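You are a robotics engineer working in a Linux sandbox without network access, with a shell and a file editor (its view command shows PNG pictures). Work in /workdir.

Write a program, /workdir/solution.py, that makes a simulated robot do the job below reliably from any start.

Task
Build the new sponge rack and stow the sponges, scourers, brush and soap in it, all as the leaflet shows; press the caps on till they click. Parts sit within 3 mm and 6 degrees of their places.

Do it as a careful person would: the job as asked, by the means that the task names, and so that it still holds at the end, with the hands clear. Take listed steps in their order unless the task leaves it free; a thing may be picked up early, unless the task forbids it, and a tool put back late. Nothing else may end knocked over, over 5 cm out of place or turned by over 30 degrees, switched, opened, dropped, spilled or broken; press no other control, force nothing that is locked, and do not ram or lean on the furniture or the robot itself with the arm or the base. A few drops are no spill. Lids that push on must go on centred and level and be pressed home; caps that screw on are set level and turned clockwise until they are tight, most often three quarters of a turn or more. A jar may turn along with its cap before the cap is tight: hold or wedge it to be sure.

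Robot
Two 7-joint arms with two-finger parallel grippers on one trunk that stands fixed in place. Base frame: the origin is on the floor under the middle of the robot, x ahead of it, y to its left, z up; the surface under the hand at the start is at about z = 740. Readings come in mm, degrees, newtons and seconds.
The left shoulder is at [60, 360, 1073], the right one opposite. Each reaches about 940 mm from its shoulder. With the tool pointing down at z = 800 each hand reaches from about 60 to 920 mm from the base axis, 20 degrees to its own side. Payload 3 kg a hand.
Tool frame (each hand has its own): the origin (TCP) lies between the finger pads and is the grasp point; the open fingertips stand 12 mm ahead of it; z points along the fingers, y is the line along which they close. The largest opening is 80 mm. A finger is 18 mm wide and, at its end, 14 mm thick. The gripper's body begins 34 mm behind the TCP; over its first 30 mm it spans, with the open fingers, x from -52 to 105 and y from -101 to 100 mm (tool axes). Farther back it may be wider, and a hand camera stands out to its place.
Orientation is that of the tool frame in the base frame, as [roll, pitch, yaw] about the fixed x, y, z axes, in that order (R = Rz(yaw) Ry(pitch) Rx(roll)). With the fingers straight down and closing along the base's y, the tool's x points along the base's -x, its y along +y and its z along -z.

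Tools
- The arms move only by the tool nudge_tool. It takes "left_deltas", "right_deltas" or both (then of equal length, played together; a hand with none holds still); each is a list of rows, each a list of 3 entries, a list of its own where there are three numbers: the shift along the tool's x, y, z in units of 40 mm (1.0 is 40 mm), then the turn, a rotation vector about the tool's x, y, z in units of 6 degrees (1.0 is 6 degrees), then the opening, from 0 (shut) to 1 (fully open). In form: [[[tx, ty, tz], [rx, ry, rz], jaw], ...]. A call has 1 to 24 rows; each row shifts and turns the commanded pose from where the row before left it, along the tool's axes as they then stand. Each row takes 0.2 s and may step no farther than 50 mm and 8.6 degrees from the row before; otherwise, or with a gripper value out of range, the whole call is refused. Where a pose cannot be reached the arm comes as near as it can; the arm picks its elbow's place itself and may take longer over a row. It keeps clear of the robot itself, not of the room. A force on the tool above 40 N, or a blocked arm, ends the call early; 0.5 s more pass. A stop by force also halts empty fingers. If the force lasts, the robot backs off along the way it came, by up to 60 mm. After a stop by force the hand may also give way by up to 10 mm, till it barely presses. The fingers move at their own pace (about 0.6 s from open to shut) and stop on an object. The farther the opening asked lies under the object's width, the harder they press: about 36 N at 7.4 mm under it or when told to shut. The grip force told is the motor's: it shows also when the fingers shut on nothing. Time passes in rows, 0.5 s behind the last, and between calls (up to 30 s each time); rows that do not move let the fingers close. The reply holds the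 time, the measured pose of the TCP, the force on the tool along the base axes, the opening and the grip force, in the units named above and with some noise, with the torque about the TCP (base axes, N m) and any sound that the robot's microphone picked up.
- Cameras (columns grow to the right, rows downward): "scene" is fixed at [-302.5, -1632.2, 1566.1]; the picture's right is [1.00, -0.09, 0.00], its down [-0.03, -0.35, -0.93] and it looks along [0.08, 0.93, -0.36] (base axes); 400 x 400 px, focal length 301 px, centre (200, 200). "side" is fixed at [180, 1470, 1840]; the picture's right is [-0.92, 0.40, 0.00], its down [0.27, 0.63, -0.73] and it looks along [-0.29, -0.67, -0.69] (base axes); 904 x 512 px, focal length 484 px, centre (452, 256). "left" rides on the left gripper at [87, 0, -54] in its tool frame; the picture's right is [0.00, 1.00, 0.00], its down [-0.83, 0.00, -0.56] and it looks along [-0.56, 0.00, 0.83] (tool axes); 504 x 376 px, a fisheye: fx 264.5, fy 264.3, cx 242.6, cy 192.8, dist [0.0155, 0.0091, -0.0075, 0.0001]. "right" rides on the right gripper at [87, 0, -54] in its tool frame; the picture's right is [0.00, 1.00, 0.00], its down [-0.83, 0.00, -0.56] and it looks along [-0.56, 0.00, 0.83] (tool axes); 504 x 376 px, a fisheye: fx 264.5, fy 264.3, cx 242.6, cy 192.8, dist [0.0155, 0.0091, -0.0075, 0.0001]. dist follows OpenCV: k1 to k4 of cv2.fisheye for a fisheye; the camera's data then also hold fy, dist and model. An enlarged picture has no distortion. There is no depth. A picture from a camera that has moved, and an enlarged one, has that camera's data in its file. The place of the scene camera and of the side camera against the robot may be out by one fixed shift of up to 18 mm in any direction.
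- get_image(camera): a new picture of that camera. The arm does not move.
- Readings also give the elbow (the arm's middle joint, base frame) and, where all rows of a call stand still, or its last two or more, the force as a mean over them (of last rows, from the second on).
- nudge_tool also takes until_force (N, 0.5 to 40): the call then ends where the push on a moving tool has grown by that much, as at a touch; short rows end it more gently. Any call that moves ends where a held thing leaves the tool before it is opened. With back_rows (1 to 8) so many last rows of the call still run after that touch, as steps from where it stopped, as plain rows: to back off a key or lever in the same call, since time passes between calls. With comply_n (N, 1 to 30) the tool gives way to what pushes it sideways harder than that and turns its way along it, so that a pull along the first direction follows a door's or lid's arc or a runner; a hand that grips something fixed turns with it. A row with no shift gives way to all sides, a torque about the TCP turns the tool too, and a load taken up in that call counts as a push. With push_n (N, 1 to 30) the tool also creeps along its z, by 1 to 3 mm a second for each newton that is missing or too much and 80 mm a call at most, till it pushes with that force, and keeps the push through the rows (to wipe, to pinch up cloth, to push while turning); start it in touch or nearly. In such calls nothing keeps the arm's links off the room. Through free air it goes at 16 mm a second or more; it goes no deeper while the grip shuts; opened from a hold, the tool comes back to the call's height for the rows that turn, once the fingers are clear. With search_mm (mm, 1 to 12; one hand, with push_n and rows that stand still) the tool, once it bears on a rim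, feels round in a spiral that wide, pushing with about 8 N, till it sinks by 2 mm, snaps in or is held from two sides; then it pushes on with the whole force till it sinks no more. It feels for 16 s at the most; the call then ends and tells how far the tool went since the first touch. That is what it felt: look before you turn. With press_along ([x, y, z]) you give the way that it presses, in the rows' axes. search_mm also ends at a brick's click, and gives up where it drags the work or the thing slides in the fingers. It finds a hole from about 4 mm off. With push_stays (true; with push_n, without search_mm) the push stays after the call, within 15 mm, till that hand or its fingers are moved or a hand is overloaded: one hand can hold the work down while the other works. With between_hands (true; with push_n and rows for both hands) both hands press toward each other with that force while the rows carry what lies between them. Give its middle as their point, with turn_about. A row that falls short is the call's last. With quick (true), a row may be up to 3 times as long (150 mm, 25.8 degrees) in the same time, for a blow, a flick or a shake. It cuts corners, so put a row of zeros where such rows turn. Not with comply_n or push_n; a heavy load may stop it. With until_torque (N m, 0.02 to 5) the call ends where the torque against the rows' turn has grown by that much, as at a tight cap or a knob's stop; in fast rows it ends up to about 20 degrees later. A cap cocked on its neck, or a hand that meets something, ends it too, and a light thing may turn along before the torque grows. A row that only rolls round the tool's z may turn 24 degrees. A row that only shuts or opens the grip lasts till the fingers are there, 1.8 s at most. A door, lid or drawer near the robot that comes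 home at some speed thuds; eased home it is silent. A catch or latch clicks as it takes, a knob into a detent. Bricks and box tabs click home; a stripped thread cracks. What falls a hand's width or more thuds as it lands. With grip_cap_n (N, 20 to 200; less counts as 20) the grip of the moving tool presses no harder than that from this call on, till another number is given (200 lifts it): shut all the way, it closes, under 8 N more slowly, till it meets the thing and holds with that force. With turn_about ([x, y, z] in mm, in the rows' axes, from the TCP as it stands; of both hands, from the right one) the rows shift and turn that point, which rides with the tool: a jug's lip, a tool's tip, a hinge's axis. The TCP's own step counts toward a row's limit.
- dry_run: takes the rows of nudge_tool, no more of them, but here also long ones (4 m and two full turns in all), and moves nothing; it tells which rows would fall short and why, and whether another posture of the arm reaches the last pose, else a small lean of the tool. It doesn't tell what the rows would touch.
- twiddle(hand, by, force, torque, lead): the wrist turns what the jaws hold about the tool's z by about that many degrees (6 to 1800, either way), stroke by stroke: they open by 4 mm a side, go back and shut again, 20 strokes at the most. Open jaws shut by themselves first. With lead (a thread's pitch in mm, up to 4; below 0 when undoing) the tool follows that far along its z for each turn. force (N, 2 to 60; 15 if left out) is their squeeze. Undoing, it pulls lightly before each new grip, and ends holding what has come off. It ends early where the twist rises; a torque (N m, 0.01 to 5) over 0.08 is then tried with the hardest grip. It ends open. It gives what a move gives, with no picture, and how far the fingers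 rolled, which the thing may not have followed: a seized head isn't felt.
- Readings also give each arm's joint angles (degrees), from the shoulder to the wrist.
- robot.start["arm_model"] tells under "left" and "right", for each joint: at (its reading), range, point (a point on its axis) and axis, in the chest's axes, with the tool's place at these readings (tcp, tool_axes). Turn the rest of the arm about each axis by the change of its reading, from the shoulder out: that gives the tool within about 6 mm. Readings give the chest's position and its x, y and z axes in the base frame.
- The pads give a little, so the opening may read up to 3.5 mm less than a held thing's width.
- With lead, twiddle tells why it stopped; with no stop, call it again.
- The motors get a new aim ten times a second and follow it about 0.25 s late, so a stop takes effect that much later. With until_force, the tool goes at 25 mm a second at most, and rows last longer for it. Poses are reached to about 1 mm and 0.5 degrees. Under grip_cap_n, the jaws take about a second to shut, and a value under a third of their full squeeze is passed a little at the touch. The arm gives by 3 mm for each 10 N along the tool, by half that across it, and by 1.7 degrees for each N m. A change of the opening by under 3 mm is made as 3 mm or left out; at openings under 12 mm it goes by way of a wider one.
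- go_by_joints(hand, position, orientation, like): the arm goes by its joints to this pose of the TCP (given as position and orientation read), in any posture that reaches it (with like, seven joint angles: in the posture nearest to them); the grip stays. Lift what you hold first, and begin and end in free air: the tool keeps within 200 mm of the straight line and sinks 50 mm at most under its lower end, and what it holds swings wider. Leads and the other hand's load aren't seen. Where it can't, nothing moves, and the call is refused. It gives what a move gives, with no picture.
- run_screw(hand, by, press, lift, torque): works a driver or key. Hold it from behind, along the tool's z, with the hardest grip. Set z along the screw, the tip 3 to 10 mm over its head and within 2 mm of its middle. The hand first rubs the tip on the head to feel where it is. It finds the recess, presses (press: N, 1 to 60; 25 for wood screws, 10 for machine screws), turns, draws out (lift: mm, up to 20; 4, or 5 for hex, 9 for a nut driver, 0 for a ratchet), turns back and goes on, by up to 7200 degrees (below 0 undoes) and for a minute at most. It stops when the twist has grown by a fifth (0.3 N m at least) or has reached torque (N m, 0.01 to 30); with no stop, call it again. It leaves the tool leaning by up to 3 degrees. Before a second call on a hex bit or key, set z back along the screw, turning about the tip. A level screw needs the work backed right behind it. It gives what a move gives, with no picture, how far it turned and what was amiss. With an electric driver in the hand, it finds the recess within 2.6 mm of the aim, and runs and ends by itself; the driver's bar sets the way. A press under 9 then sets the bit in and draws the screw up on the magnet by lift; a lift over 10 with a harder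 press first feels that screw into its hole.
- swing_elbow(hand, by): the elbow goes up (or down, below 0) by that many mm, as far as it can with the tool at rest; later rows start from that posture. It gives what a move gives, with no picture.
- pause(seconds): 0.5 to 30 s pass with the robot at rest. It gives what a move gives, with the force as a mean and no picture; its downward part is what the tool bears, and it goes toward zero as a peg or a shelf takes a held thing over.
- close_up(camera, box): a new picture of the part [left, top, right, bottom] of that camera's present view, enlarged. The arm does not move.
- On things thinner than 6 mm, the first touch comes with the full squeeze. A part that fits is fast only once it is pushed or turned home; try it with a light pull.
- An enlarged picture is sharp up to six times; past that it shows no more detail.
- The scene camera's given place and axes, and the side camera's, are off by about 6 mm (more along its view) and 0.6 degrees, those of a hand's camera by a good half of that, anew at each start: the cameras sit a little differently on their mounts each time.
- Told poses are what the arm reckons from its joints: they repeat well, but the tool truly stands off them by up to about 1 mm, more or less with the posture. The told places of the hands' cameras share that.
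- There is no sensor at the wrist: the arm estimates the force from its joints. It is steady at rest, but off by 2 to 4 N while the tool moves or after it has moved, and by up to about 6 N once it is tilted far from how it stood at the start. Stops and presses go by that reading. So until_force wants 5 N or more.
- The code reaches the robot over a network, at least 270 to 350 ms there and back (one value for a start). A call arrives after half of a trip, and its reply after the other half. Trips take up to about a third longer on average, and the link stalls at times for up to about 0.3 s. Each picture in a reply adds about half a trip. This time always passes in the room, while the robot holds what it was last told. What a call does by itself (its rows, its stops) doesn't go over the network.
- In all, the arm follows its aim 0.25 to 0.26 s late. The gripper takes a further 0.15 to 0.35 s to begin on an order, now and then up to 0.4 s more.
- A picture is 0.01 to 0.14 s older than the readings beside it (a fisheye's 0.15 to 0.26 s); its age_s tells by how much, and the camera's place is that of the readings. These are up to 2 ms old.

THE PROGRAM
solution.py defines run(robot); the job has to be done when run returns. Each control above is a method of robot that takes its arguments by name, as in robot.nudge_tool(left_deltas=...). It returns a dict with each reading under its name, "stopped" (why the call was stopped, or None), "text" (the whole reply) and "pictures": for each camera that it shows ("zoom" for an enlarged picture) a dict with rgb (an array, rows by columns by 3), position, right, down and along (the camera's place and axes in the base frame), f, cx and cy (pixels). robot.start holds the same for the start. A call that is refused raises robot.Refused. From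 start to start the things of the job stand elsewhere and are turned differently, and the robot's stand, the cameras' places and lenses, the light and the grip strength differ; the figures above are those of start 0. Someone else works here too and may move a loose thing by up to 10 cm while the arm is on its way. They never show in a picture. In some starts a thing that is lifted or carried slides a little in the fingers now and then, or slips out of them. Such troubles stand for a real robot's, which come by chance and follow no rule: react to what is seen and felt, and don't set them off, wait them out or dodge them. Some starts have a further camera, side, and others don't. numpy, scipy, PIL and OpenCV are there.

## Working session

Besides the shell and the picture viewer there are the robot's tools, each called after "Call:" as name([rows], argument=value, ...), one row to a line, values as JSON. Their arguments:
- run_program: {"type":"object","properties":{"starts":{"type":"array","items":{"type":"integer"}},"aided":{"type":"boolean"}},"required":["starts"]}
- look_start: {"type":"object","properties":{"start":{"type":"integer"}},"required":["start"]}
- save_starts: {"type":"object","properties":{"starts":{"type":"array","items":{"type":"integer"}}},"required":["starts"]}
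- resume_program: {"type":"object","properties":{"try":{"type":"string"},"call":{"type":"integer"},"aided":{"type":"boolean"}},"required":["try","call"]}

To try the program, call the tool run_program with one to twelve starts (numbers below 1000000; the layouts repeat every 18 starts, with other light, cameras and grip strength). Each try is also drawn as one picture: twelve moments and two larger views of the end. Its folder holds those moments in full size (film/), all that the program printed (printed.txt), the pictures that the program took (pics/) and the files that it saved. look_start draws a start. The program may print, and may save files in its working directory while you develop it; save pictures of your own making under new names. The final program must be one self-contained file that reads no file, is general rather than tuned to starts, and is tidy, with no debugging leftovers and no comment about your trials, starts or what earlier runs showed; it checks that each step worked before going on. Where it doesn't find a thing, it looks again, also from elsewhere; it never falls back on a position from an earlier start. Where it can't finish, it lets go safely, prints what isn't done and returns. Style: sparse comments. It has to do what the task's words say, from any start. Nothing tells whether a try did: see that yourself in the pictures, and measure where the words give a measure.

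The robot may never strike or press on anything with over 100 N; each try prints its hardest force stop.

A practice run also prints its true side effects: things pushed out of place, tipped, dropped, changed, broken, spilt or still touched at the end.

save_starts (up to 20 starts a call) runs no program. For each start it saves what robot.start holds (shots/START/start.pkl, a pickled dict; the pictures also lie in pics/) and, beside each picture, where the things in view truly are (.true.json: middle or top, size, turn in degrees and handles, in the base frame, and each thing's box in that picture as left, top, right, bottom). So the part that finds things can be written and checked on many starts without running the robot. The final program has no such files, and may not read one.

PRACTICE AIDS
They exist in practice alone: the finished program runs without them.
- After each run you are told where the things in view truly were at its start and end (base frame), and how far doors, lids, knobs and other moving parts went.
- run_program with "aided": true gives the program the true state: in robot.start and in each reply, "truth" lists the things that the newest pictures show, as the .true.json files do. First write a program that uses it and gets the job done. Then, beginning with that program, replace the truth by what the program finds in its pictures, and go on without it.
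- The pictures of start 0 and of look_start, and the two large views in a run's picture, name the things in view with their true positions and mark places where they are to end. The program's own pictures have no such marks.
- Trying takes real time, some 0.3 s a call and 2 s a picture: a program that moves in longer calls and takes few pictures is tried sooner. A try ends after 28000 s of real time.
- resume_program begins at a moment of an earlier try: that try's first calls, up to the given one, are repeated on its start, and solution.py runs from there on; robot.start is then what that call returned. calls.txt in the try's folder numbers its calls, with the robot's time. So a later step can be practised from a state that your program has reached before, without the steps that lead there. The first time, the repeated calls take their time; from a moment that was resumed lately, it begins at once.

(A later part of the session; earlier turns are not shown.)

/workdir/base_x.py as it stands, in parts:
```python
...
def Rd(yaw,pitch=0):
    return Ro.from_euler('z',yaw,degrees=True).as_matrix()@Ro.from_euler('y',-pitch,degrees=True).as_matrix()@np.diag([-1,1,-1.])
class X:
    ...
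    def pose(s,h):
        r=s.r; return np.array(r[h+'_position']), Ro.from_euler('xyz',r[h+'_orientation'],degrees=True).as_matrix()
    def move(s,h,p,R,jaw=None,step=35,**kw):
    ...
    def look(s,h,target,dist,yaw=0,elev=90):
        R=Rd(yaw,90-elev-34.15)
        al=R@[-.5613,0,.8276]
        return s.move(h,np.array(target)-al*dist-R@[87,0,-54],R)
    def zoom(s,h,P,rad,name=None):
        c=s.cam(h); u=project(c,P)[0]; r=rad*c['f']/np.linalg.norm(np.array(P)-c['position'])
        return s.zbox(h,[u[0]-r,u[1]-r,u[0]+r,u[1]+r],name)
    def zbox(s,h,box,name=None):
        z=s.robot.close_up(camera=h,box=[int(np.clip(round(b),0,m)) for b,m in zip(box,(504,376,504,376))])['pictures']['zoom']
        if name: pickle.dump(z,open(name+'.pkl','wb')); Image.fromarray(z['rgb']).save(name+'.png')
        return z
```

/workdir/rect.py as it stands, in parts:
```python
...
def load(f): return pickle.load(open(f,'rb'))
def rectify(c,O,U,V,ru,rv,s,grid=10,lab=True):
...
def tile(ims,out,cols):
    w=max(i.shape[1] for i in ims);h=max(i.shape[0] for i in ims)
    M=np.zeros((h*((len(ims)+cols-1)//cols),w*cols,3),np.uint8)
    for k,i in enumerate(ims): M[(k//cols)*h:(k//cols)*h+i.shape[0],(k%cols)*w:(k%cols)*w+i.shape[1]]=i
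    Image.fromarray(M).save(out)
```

View /workdir/v/a.png

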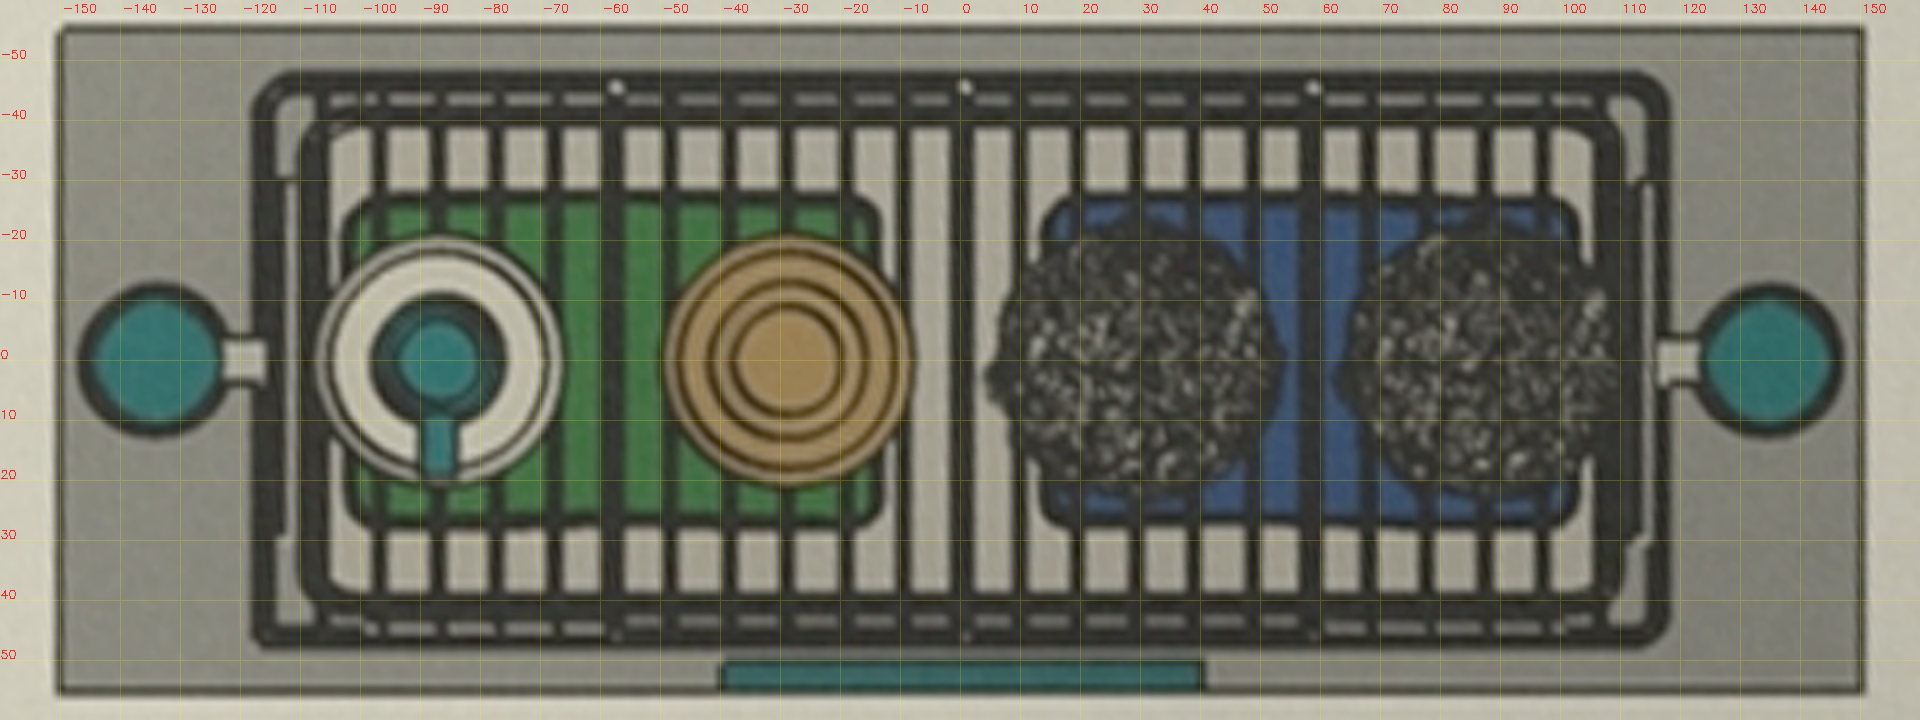

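```bash
cd /workdir; cat base_x.py > solution.py; cat >> solution.py <<'E'
def run(robot):
    x=X(robot); x.verbose=False
    # the right gripper, seen by the left camera
    x.move('right',[550,-120,1020],Rd(0,0),jaw=0.5)
    x.move('left',[550,250,1050],Rd(-90,0))
    x.look('left',[540,-120,1040],330,yaw=-90,elev=0)
    x.zoom('left',[540,-120,1070],130,'g0')
    x.zoom('left',[550,-120,1035],45,'g1')
    x.move('right',[550,-120,1020],Rd(90,0))
    x.zoom('left',[550,-120,1070],130,'g2')
    x.zoom('left',[550,-120,1035],55,'g3')
    print(x.r['text'])
    x.move('right',[550,-120,1020],Rd(90,0),jaw=0)
    x.zoom('left',[550,-120,1035],45,'g4')
    x.zbox('right',[160,200,330,370],'f0')
    x.move('right',[550,-280,1050],Rd(0,0),jaw=1)
    x.zbox('right',[60,200,430,376],'f1')
    x.move('left',[500,300,1050],Rd(0,0))
    # side views of posts and socket
    x.look('left',[456,225,800],260,yaw=0,elev=45)
    x.zoom('left',[456,195,790],45,'sp')
    x.zoom('left',[456,255,805],60,'tp')
    x.look('left',[456,225,800],260,yaw=-40,elev=40)
    x.zoom('left',[456,195,790],45,'sp2')
    x.zoom('left',[456,255,805],60,'tp2')
    x.zoom('left',[560,278,755],30,'so')
    x.move('left',[500,300,1050],Rd(0,0))
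    x.look('right',[688,-190,790],260,yaw=30,elev=35)
    x.zoom('right',[688,-190,791],62,'soap')
    x.zoom('right',[622,-66,767],32,'scour')
    x.move('right',[550,-280,1000],Rd(0,0))
    x.look('right',[380,-270,760],200,yaw=0,elev=90)
    x.zoom('right',[366,-293,750],25,'cap1')
    x.look('right',[370,-70,760],200,yaw=0,elev=55)
    x.zoom('right',[355,-70,760],25,'cap2')
E
```

```text
(no output)
```

Call:
run_program(starts=[0])

```text
start 0: the program ran to its end; ended at 43 s after 30 calls; force stops 0; side effects: none; picture: runs/007_start0/film.png
truly, at the start (base frame, mm): rack base middle [569.0, 144.0, 753.0], turned -86.0 degrees; drip pan middle [357.0, 83.0, 758.0], turned 89.0 degrees; sponge basket middle [481.0, 395.0, 765.0], turned -3.0 degrees; brush basket middle [458.0, 589.0, 764.0], turned -164.0 degrees; short post middle [456.0, 195.0, 786.0], turned -90.0 degrees; tall post middle [456.0, 255.0, 804.0], turned -90.0 degrees; short post middle [456.0, 105.0, 786.0], turned -90.0 degrees; tall post middle [456.0, 45.0, 804.0], turned -90.0 degrees; yellow dish sponge middle [450.0, -100.0, 764.0], turned -87.0 degrees; green dish sponge middle [540.0, -220.0, 764.0], turned -92.0 degrees; red dish sponge middle [450.0, -220.0, 762.0], turned -88.0 degrees; blue dish sponge middle [540.0, -100.0, 761.0], turned -93.0 degrees; soap dispenser middle [688.0, -190.0, 791.0], turned 93.0 degrees; pot brush middle [326.0, -251.0, 773.0], turned 157.0 degrees; wire scourer middle [622.0, -66.0, 767.0], turned -147.0 degrees; wire scourer middle [715.0, -111.0, 757.0], turned -147.0 degrees
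truly, at the end (base frame, mm): rack base middle [569.0, 144.0, 753.0], turned -86.0 degrees; drip pan middle [357.0, 83.0, 758.0], turned 89.0 degrees; sponge basket middle [481.0, 395.0, 765.0], turned -3.0 degrees; brush basket middle [458.0, 589.0, 764.0], turned -164.0 degrees; short post middle [456.0, 195.0, 786.0], turned -90.0 degrees; tall post middle [456.0, 255.0, 804.0], turned -90.0 degrees; short post middle [456.0, 105.0, 786.0], turned -90.0 degrees; tall post middle [456.0, 45.0, 804.0], turned -90.0 degrees; yellow dish sponge middle [450.0, -100.0, 764.0], turned -87.0 degrees; green dish sponge middle [540.0, -220.0, 764.0], turned -92.0 degrees; red dish sponge middle [450.0, -220.0, 762.0], turned -88.0 degrees; blue dish sponge middle [540.0, -100.0, 761.0], turned -93.0 degrees; soap dispenser middle [688.0, -190.0, 791.0], turned 93.0 degrees; pot brush middle [326.0, -251.0, 773.0], turned 157.0 degrees; wire scourer middle [622.0, -66.0, 767.0], turned -147.0 degrees; wire scourer middle [715.0, -111.0, 757.0], turned -147.0 degrees
time_s: 11.5
left_position: [540.0, 116.2, 1081.8]
left_orientation: [-179.9, 55.7, 90.0]
left_force: [0.7, 0.7, -0.1]
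left_torque: [-0.1, -0.02, -0.03]
left_width: 80.0
left_grasp_force: 0.1
left_joint angles: [14.6, -4.8, -1.3, 131.6, 67.1, 60.8, -116.6]
left_elbow: [114.0, 347.9, 1395.0]
right_position: [549.8, -120.1, 1020.0]
right_orientation: [-179.8, 0.0, -89.8]
right_force: [-1.2, -1.3, 0.8]
right_torque: [0.04, -0.1, -0.15]
right_width: 40.0
right_grasp_force: 0.0
right_joint angles: [11.9, 2.7, 14.3, 123.2, -1.0, 54.0, -63.4]
right_elbow: [148.9, -319.8, 1385.2]
right joints allow a turn about the tool's z of: [180.0, -140.0]
chest position: [0.0, 0.1, 1073.0]
chest axes: [[1.0, 0.0, 0.0], [0.0, 1.0, 0.0], [0.0, 0.0, 1.0]]
```

```bash
cd /workdir; python3 - <<'E'
from rect import *
d='runs/007_start0/'
L=lambda n:load(d+n+'.pkl')
O=[550,-120,1020]
ims=[rectify(L('g0'),O,[-1,0,0],[0,0,-1],(-80,140),(-180,40),2.8,20),
rectify(L('g2'),O,[-1,0,0],[0,0,-1],(-110,110),(-180,40),2.8,20),
rectify(L('g3'),np.array(O)+[0,8,0],[-1,0,0],[0,0,-1],(-55,55),(-70,40),5.6,10),
rectify(L('g1'),np.array(O)+[0,25,0],[-1,0,0],[0,0,-1],(-45,45),(-60,30),6.8,10),
cv2.resize(L('f0')['rgb'],(616,616)),cv2.resize(L('f1')['rgb'],(616,616))]
tile(ims,'v/a.png',3)
def side(c,P,ru,rv,s,g=5):
    a=np.array(P,float)-c['position']; a[2]=0; a/=np.linalg.norm(a)
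    return rectify(c,P,np.cross(a,[0,0,1]),[0,0,-1],ru,rv,s,g)
ims=[side(L('sp'),[456,195,750],(-20,20),(-120,10),6),side(L('sp2'),[456,195,750],(-20,20),(-120,10),6),side(L('tp'),[456,255,750],(-20,20),(-120,10),6),side(L('tp2'),[456,255,750],(-20,20),(-120,10),6),side(L('so'),[559.7,277.7,740],(-20,20),(-45,10),6)]
a=np.hstack([np.pad(i,((0,780-len(i)),(0,0),(0,0))) for i in ims])
b=side(L('soap'),[688,-190,740],(-30,30),(-120,10),6)
Image.fromarray(np.hstack([a,b])).save('v/b.png')
E
```

```text
(no output)
```

View /workdir/v/a.png

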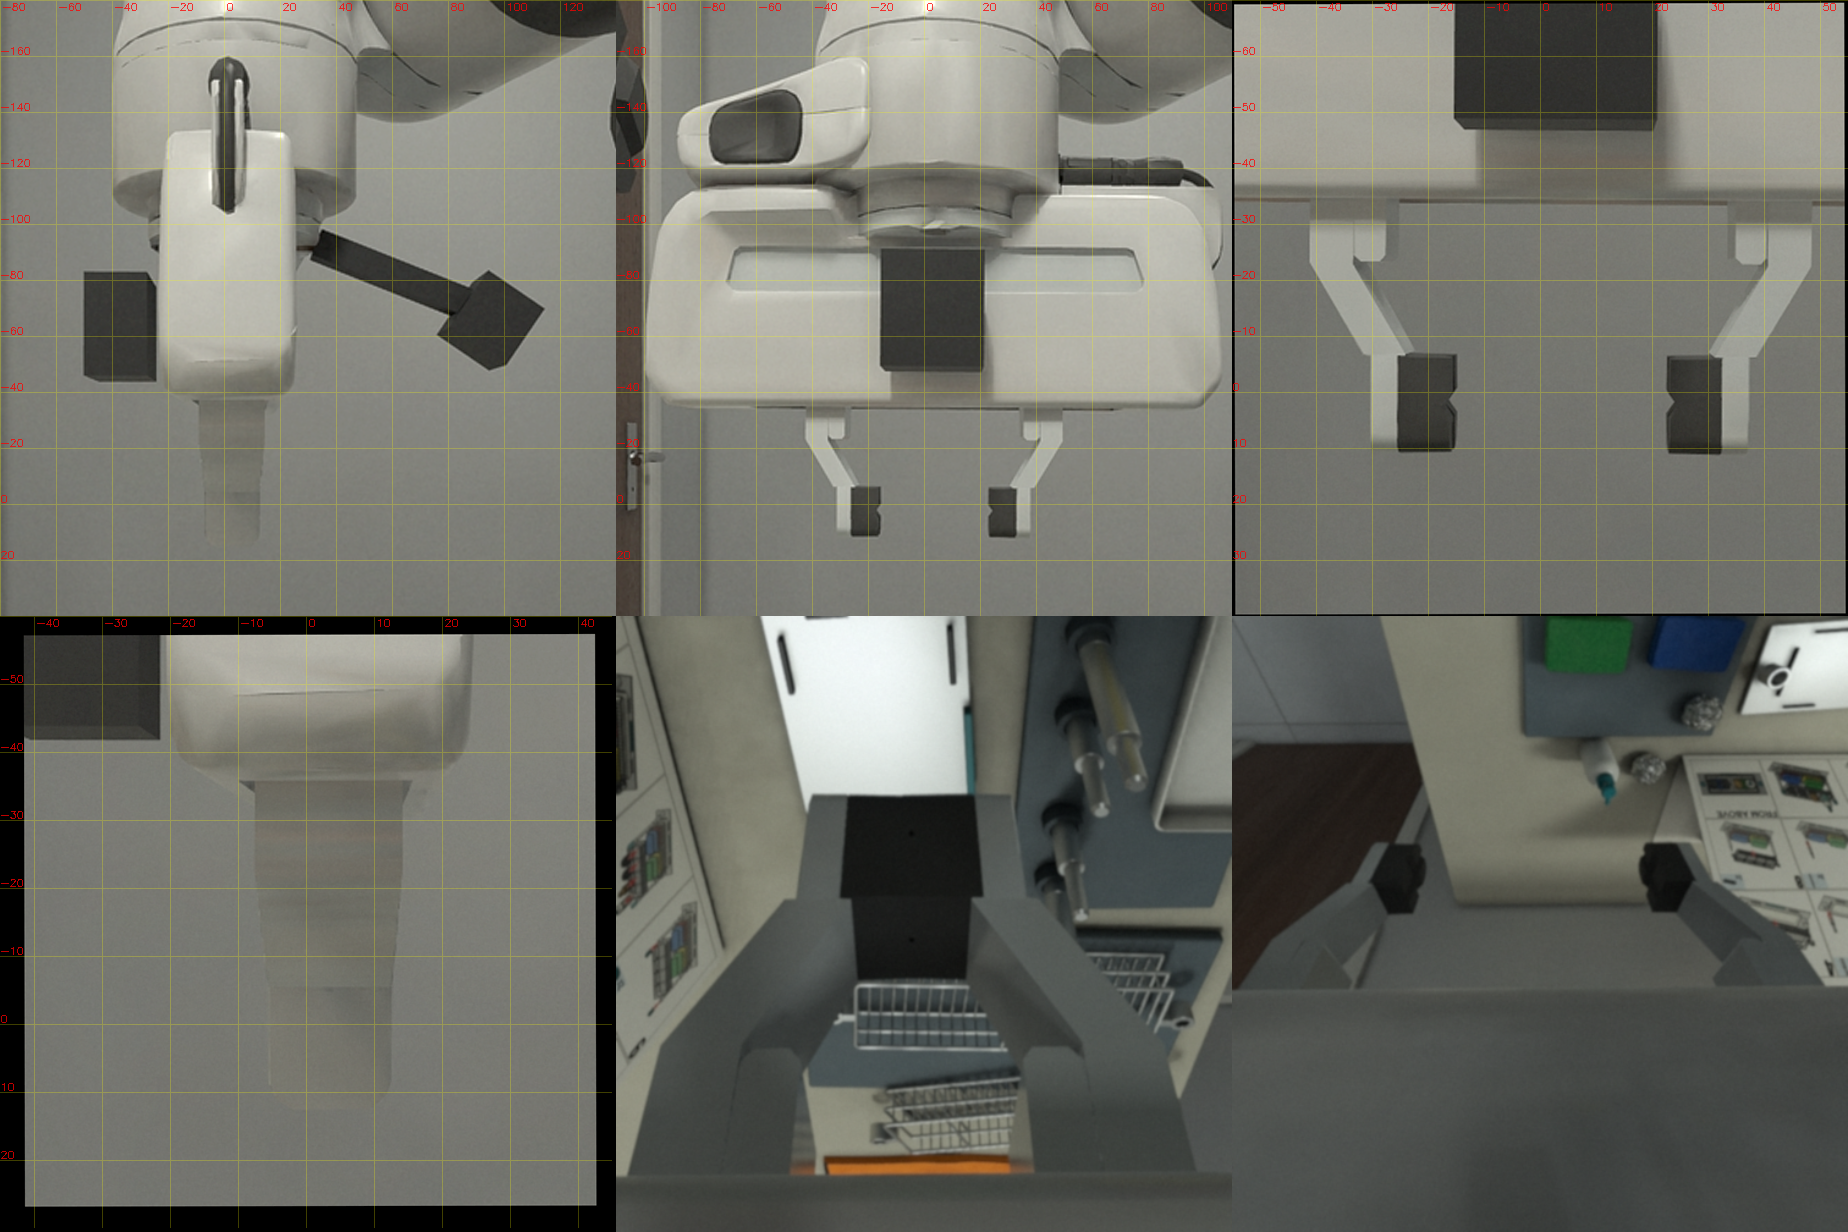

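View /workdir/v/b.png

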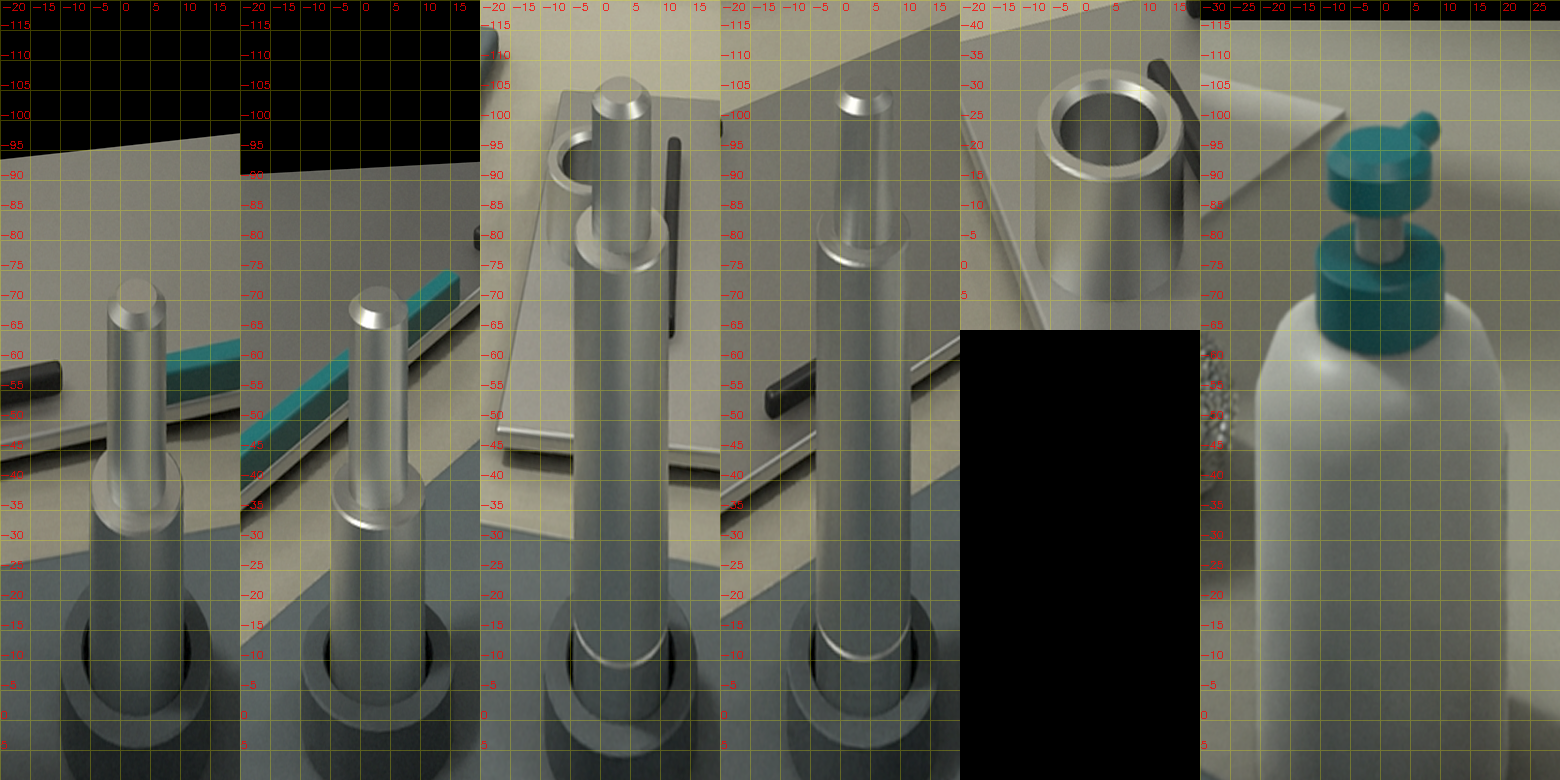

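```bash
cd /workdir; cat base_x.py > solution.py; cat >> solution.py <<'E'
def run(robot):
    x=X(robot); x.verbose=False
    h='left'
    def err(p,R):
        q,Q=x.pose(h); return np.round(q-p,1).tolist(), np.round(np.degrees(Ro.from_matrix(Q@R.T).as_rotvec()),2).tolist()
    for p,R in (([560,278,900],Rd(0)),([570,144,880],Rd(4)),([575,10,900],Rd(-40))):
        p=np.array(p,float)
        for k in range(5):
            x.move(h,p,R); print('it',k,err(p,R))
        for k in range(2):
            x.r=robot.nudge_tool(left_deltas=[[[0,0,0],[0,0,0],1]]); print('zero',err(p,R))
        x.r=robot.pause(seconds=2); print('pause',err(p,R))
        for k in range(4):
            x.r=robot.nudge_tool(left_deltas=[[[0,0.3/40,0],[0,0,0],1]]); print('y+.3',err(p,R))
        for k in range(3):
            x.r=robot.nudge_tool(left_deltas=[[[0,0,5/40],[0,0,0],1]]*2); print('z-10',err(p,R))
    x.move(h,[570,144,900],Rd(0),jaw=0)
    x.move(h,[570,144,780],Rd(0),jaw=0)
    r=x.move(h,[570,144,745],Rd(0),step=3,until_force=6); print(r['text'])
    r=x.r=robot.pause(seconds=1); print(r['left_position'],r['left_force'])
    x.r=r=robot.nudge_tool(left_deltas=[[[0,0,0],[0,0,0],0]]*3); print(r['left_position'],r['left_force'])
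    for k in range(3):
        x.r=r=robot.nudge_tool(left_deltas=[[[0,0,1/40],[0,0,0],0]]); print(r['left_position'],r['left_force'])
    x.r=r=robot.nudge_tool(left_deltas=[[[0,0,0],[0,0,0],0]]*8,push_n=20); print(r['left_position'],r['left_force'],r['stopped'],r['text'][-200:])
    x.r=r=robot.pause(seconds=1); print(r['left_position'],r['left_force'])
    x.move(h,[570,144,900],Rd(0),jaw=0); print(err(np.array([570,144,900]),Rd(0)))
E
```

```text
(no output)
```

Call:
run_program(starts=[0], aided=true)

```text
start 0: the program ran to its end; ended at 72 s after 56 calls; force stops 0; side effects: none; picture: runs/008_start0/film.png
truly, at the start (base frame, mm): rack base middle [569.0, 144.0, 753.0], turned -86.0 degrees; drip pan middle [357.0, 83.0, 758.0], turned 89.0 degrees; sponge basket middle [481.0, 395.0, 765.0], turned -3.0 degrees; brush basket middle [458.0, 589.0, 764.0], turned -164.0 degrees; short post middle [456.0, 195.0, 786.0], turned -90.0 degrees; tall post middle [456.0, 255.0, 804.0], turned -90.0 degrees; short post middle [456.0, 105.0, 786.0], turned -90.0 degrees; tall post middle [456.0, 45.0, 804.0], turned -90.0 degrees; yellow dish sponge middle [450.0, -100.0, 764.0], turned -87.0 degrees; green dish sponge middle [540.0, -220.0, 764.0], turned -92.0 degrees; red dish sponge middle [450.0, -220.0, 762.0], turned -88.0 degrees; blue dish sponge middle [540.0, -100.0, 761.0], turned -93.0 degrees; soap dispenser middle [688.0, -190.0, 791.0], turned 93.0 degrees; pot brush middle [326.0, -251.0, 773.0], turned 157.0 degrees; wire scourer middle [622.0, -66.0, 767.0], turned -147.0 degrees; wire scourer middle [715.0, -111.0, 757.0], turned -147.0 degrees
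truly, at the end (base frame, mm): rack base middle [569.0, 144.0, 753.0], turned -86.0 degrees; drip pan middle [357.0, 83.0, 758.0], turned 89.0 degrees; sponge basket middle [481.0, 395.0, 765.0], turned -3.0 degrees; brush basket middle [458.0, 589.0, 764.0], turned -164.0 degrees; short post middle [456.0, 195.0, 786.0], turned -90.0 degrees; tall post middle [456.0, 255.0, 804.0], turned -90.0 degrees; short post middle [456.0, 105.0, 786.0], turned -90.0 degrees; tall post middle [456.0, 45.0, 804.0], turned -90.0 degrees; yellow dish sponge middle [450.0, -100.0, 764.0], turned -87.0 degrees; green dish sponge middle [540.0, -220.0, 764.0], turned -92.0 degrees; red dish sponge middle [450.0, -220.0, 762.0], turned -88.0 degrees; blue dish sponge middle [540.0, -100.0, 761.0], turned -93.0 degrees; soap dispenser middle [688.0, -190.0, 791.0], turned 93.0 degrees; pot brush middle [326.0, -251.0, 773.0], turned 157.0 degrees; wire scourer middle [622.0, -66.0, 767.0], turned -147.0 degrees; wire scourer middle [715.0, -111.0, 757.0], turned -147.0 degrees
0.3, 0.2], [0.1, 0.01, -0.2])
pause ([0.1, 0.3, 0.2], [0.1, 0.01, -0.2])
y+.3 ([0.1, 0.3, 0.2], [0.1, 0.01, -0.2])
y+.3 ([0.1, 0.3, 0.2], [0.1, 0.01, -0.2])
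y+.3 ([0.1, 0.3, 0.2], [0.1, 0.01, -0.2])
y+.3 ([0.1, 0.3, 0.2], [0.1, 0.01, -0.2])
z-10 ([0.0, 1.3, -9.6], [0.1, 0.01, -0.2])
z-10 ([-0.1, 1.1, -20.2], [0.1, 0.01, -0.2])
z-10 ([0.0, 1.1, -29.7], [0.1, 0.01, -0.2])
it 0 ([-0.5, -0.2, -0.1], [-0.14, -0.01, -0.3])
it 1 ([1.0, 0.0, 1.0], [-0.28, -0.03, 0.5])
it 2 ([-0.2, 0.0, -0.8], [0.22, -0.05, -0.1])
it 3 ([-0.3, 0.1, 0.3], [0.22, -0.05, -0.1])
it 4 ([-0.5, 0.3, 0.3], [-0.28, -0.02, -0.1])
zero ([-0.4, 0.2, 0.4], [-0.28, -0.02, -0.1])
zero ([-0.3, 0.2, 0.4], [-0.28, -0.02, -0.0])
pause ([-0.4, 0.2, 0.4], [-0.28, -0.02, -0.1])
y+.3 ([-0.4, 0.2, 0.4], [-0.28, -0.02, -0.1])
y+.3 ([-0.3, 0.2, 0.4], [-0.28, -0.02, -0.0])
y+.3 ([1.1, 1.2, -0.7], [-0.28, -0.02, -0.1])
y+.3 ([1.0, 1.2, -0.6], [-0.28, -0.02, -0.1])
z-10 ([0.9, 1.2, -10.6], [-0.28, -0.02, -0.0])
z-10 ([0.9, 1.3, -20.3], [-0.28, -0.02, -0.1])
z-10 ([1.3, 1.3, -30.3], [-0.28, -0.02, -0.1])
time_s: 60.0
left_position: [570.1, 144.6, 759.4]
left_orientation: [-179.8, -0.1, -180.0]
left_force: [-0.1, -1.1, -0.2]
left_torque: [0.14, -0.06, 0.15]
left_width: 0.0
left_grasp_force: 28.2
left_joint angles: [17.5, 33.8, 4.7, 123.9, -6.3, 22.5, 27.2]
left_elbow: [291.0, 280.0, 1290.1]
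right_position: [595.9, -272.2, 1034.7]
right_orientation: [-179.9, -0.1, -179.9]
right_force: [-0.6, -0.1, -0.4]
right_torque: [0.11, 0.0, -0.07]
right_width: 80.0
right_grasp_force: 0.0
right_joint angles: [5.2, 1.5, 4.1, 122.3, -0.2, 56.3, 9.3]
right_elbow: [149.2, -346.1, 1387.0]
left joints allow a turn about the tool's z of: [270.0, -130.0]
chest position: [0.0, 0.2, 1073.0]
chest axes: [[1.0, 0.0, 0.0], [0.0, 1.0, -0.0001], [0.0, 0.0001, 1.0]]
stopped in row 9 (left hand): the force on the tool changed by as much as was asked; the commanded pose now lies on the row's line, as far along as the tool got
[570.2, 144.4, 759.4] [-0.7, -1.2, -0.2]
[570.2, 144.4, 759.4] [-0.6, -1.3, -0.4]
[570.2, 144.4, 759.4] [-1.3, -1.2, 2.4]
[570.2, 144.4, 759.3] [-2.3, -0.8, 4.6]
[570.2, 144.3, 759.3] [-3.1, -0.6, 7.1]
[570.4, 143.8, 759.1] [-6.5, 0.7, 17.9] None lbow: [149.2, -346.1, 1387.0]
left joints allow a turn about the tool's z of: [270.0, -130.0]
chest position: [-0.5, 0.1, 1073.0]
chest axes: [[1.0, 0.0, 0.0005], [0.0, 1.0, 0.0], [-0.0005, 0.0, 1.0]]
[570.5, 143.5, 759.1] [-5.9, 0.3, 17.3]
([-0.1, 0.5, -8.6], [-0.1, -0.0, 0.0])
```

```bash
cd /workdir; head -44 runs/008_start0/printed.txt
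```

```text
it 0 ([-0.6, -0.5, -0.5], [0.0, 0.0, 0.1])
it 1 ([0.8, 0.8, -0.2], [0.0, 0.0, 0.1])
it 2 ([-0.4, -0.6, 0.9], [0.0, -0.0, -0.4])
it 3 ([0.8, -0.3, 0.0], [-0.0, -0.0, 0.1])
it 4 ([-0.2, 0.7, -0.1], [-0.0, -0.0, 0.1])
zero ([-0.1, 0.6, -0.2], [-0.0, -0.0, 0.1])
zero ([-0.1, 0.6, -0.1], [-0.0, -0.0, 0.1])
pause ([-0.1, 0.6, -0.1], [-0.0, -0.0, 0.1])
y+.3 ([-0.1, 0.6, -0.1], [-0.0, -0.0, 0.1])
y+.3 ([-0.1, 0.6, -0.1], [-0.0, -0.0, 0.1])
y+.3 ([-0.1, 1.8, -0.4], [-0.0, -0.0, 0.1])
y+.3 ([-0.1, 1.7, -0.3], [-0.0, -0.0, 0.1])
z-10 ([-0.3, 1.8, -10.2], [-0.0, -0.0, 0.1])
z-10 ([-0.1, 1.9, -20.3], [-0.0, -0.0, 0.1])
z-10 ([-0.4, 1.8, -30.7], [-0.0, -0.0, 0.1])
it 0 ([-0.1, 0.2, 0.8], [0.3, 0.02, -0.2])
it 1 ([-0.3, -0.7, -0.7], [-0.41, 0.07, 0.3])
it 2 ([0.1, 0.3, 0.3], [0.1, 0.01, -0.3])
it 3 ([0.0, 0.3, 0.1], [0.1, 0.01, 0.3])
it 4 ([0.1, 0.3, 0.2], [0.1, 0.01, -0.3])
zero ([0.1, 0.3, 0.2], [0.1, 0.01, -0.2])
zero ([0.1, 0.3, 0.2], [0.1, 0.01, -0.2])
pause ([0.1, 0.3, 0.2], [0.1, 0.01, -0.2])
y+.3 ([0.1, 0.3, 0.2], [0.1, 0.01, -0.2])
y+.3 ([0.1, 0.3, 0.2], [0.1, 0.01, -0.2])
y+.3 ([0.1, 0.3, 0.2], [0.1, 0.01, -0.2])
y+.3 ([0.1, 0.3, 0.2], [0.1, 0.01, -0.2])
z-10 ([0.0, 1.3, -9.6], [0.1, 0.01, -0.2])
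z-10 ([-0.1, 1.1, -20.2], [0.1, 0.01, -0.2])
z-10 ([0.0, 1.1, -29.7], [0.1, 0.01, -0.2])
it 0 ([-0.5, -0.2, -0.1], [-0.14, -0.01, -0.3])
it 1 ([1.0, 0.0, 1.0], [-0.28, -0.03, 0.5])
it 2 ([-0.2, 0.0, -0.8], [0.22, -0.05, -0.1])
it 3 ([-0.3, 0.1, 0.3], [0.22, -0.05, -0.1])
it 4 ([-0.5, 0.3, 0.3], [-0.28, -0.02, -0.1])
zero ([-0.4, 0.2, 0.4], [-0.28, -0.02, -0.1])
zero ([-0.3, 0.2, 0.4], [-0.28, -0.02, -0.0])
pause ([-0.4, 0.2, 0.4], [-0.28, -0.02, -0.1])
y+.3 ([-0.4, 0.2, 0.4], [-0.28, -0.02, -0.1])
y+.3 ([-0.3, 0.2, 0.4], [-0.28, -0.02, -0.0])
y+.3 ([1.1, 1.2, -0.7], [-0.28, -0.02, -0.1])
y+.3 ([1.0, 1.2, -0.6], [-0.28, -0.02, -0.1])
z-10 ([0.9, 1.2, -10.6], [-0.28, -0.02, -0.0])
z-10 ([0.9, 1.3, -20.3], [-0.28, -0.02, -0.1])
```

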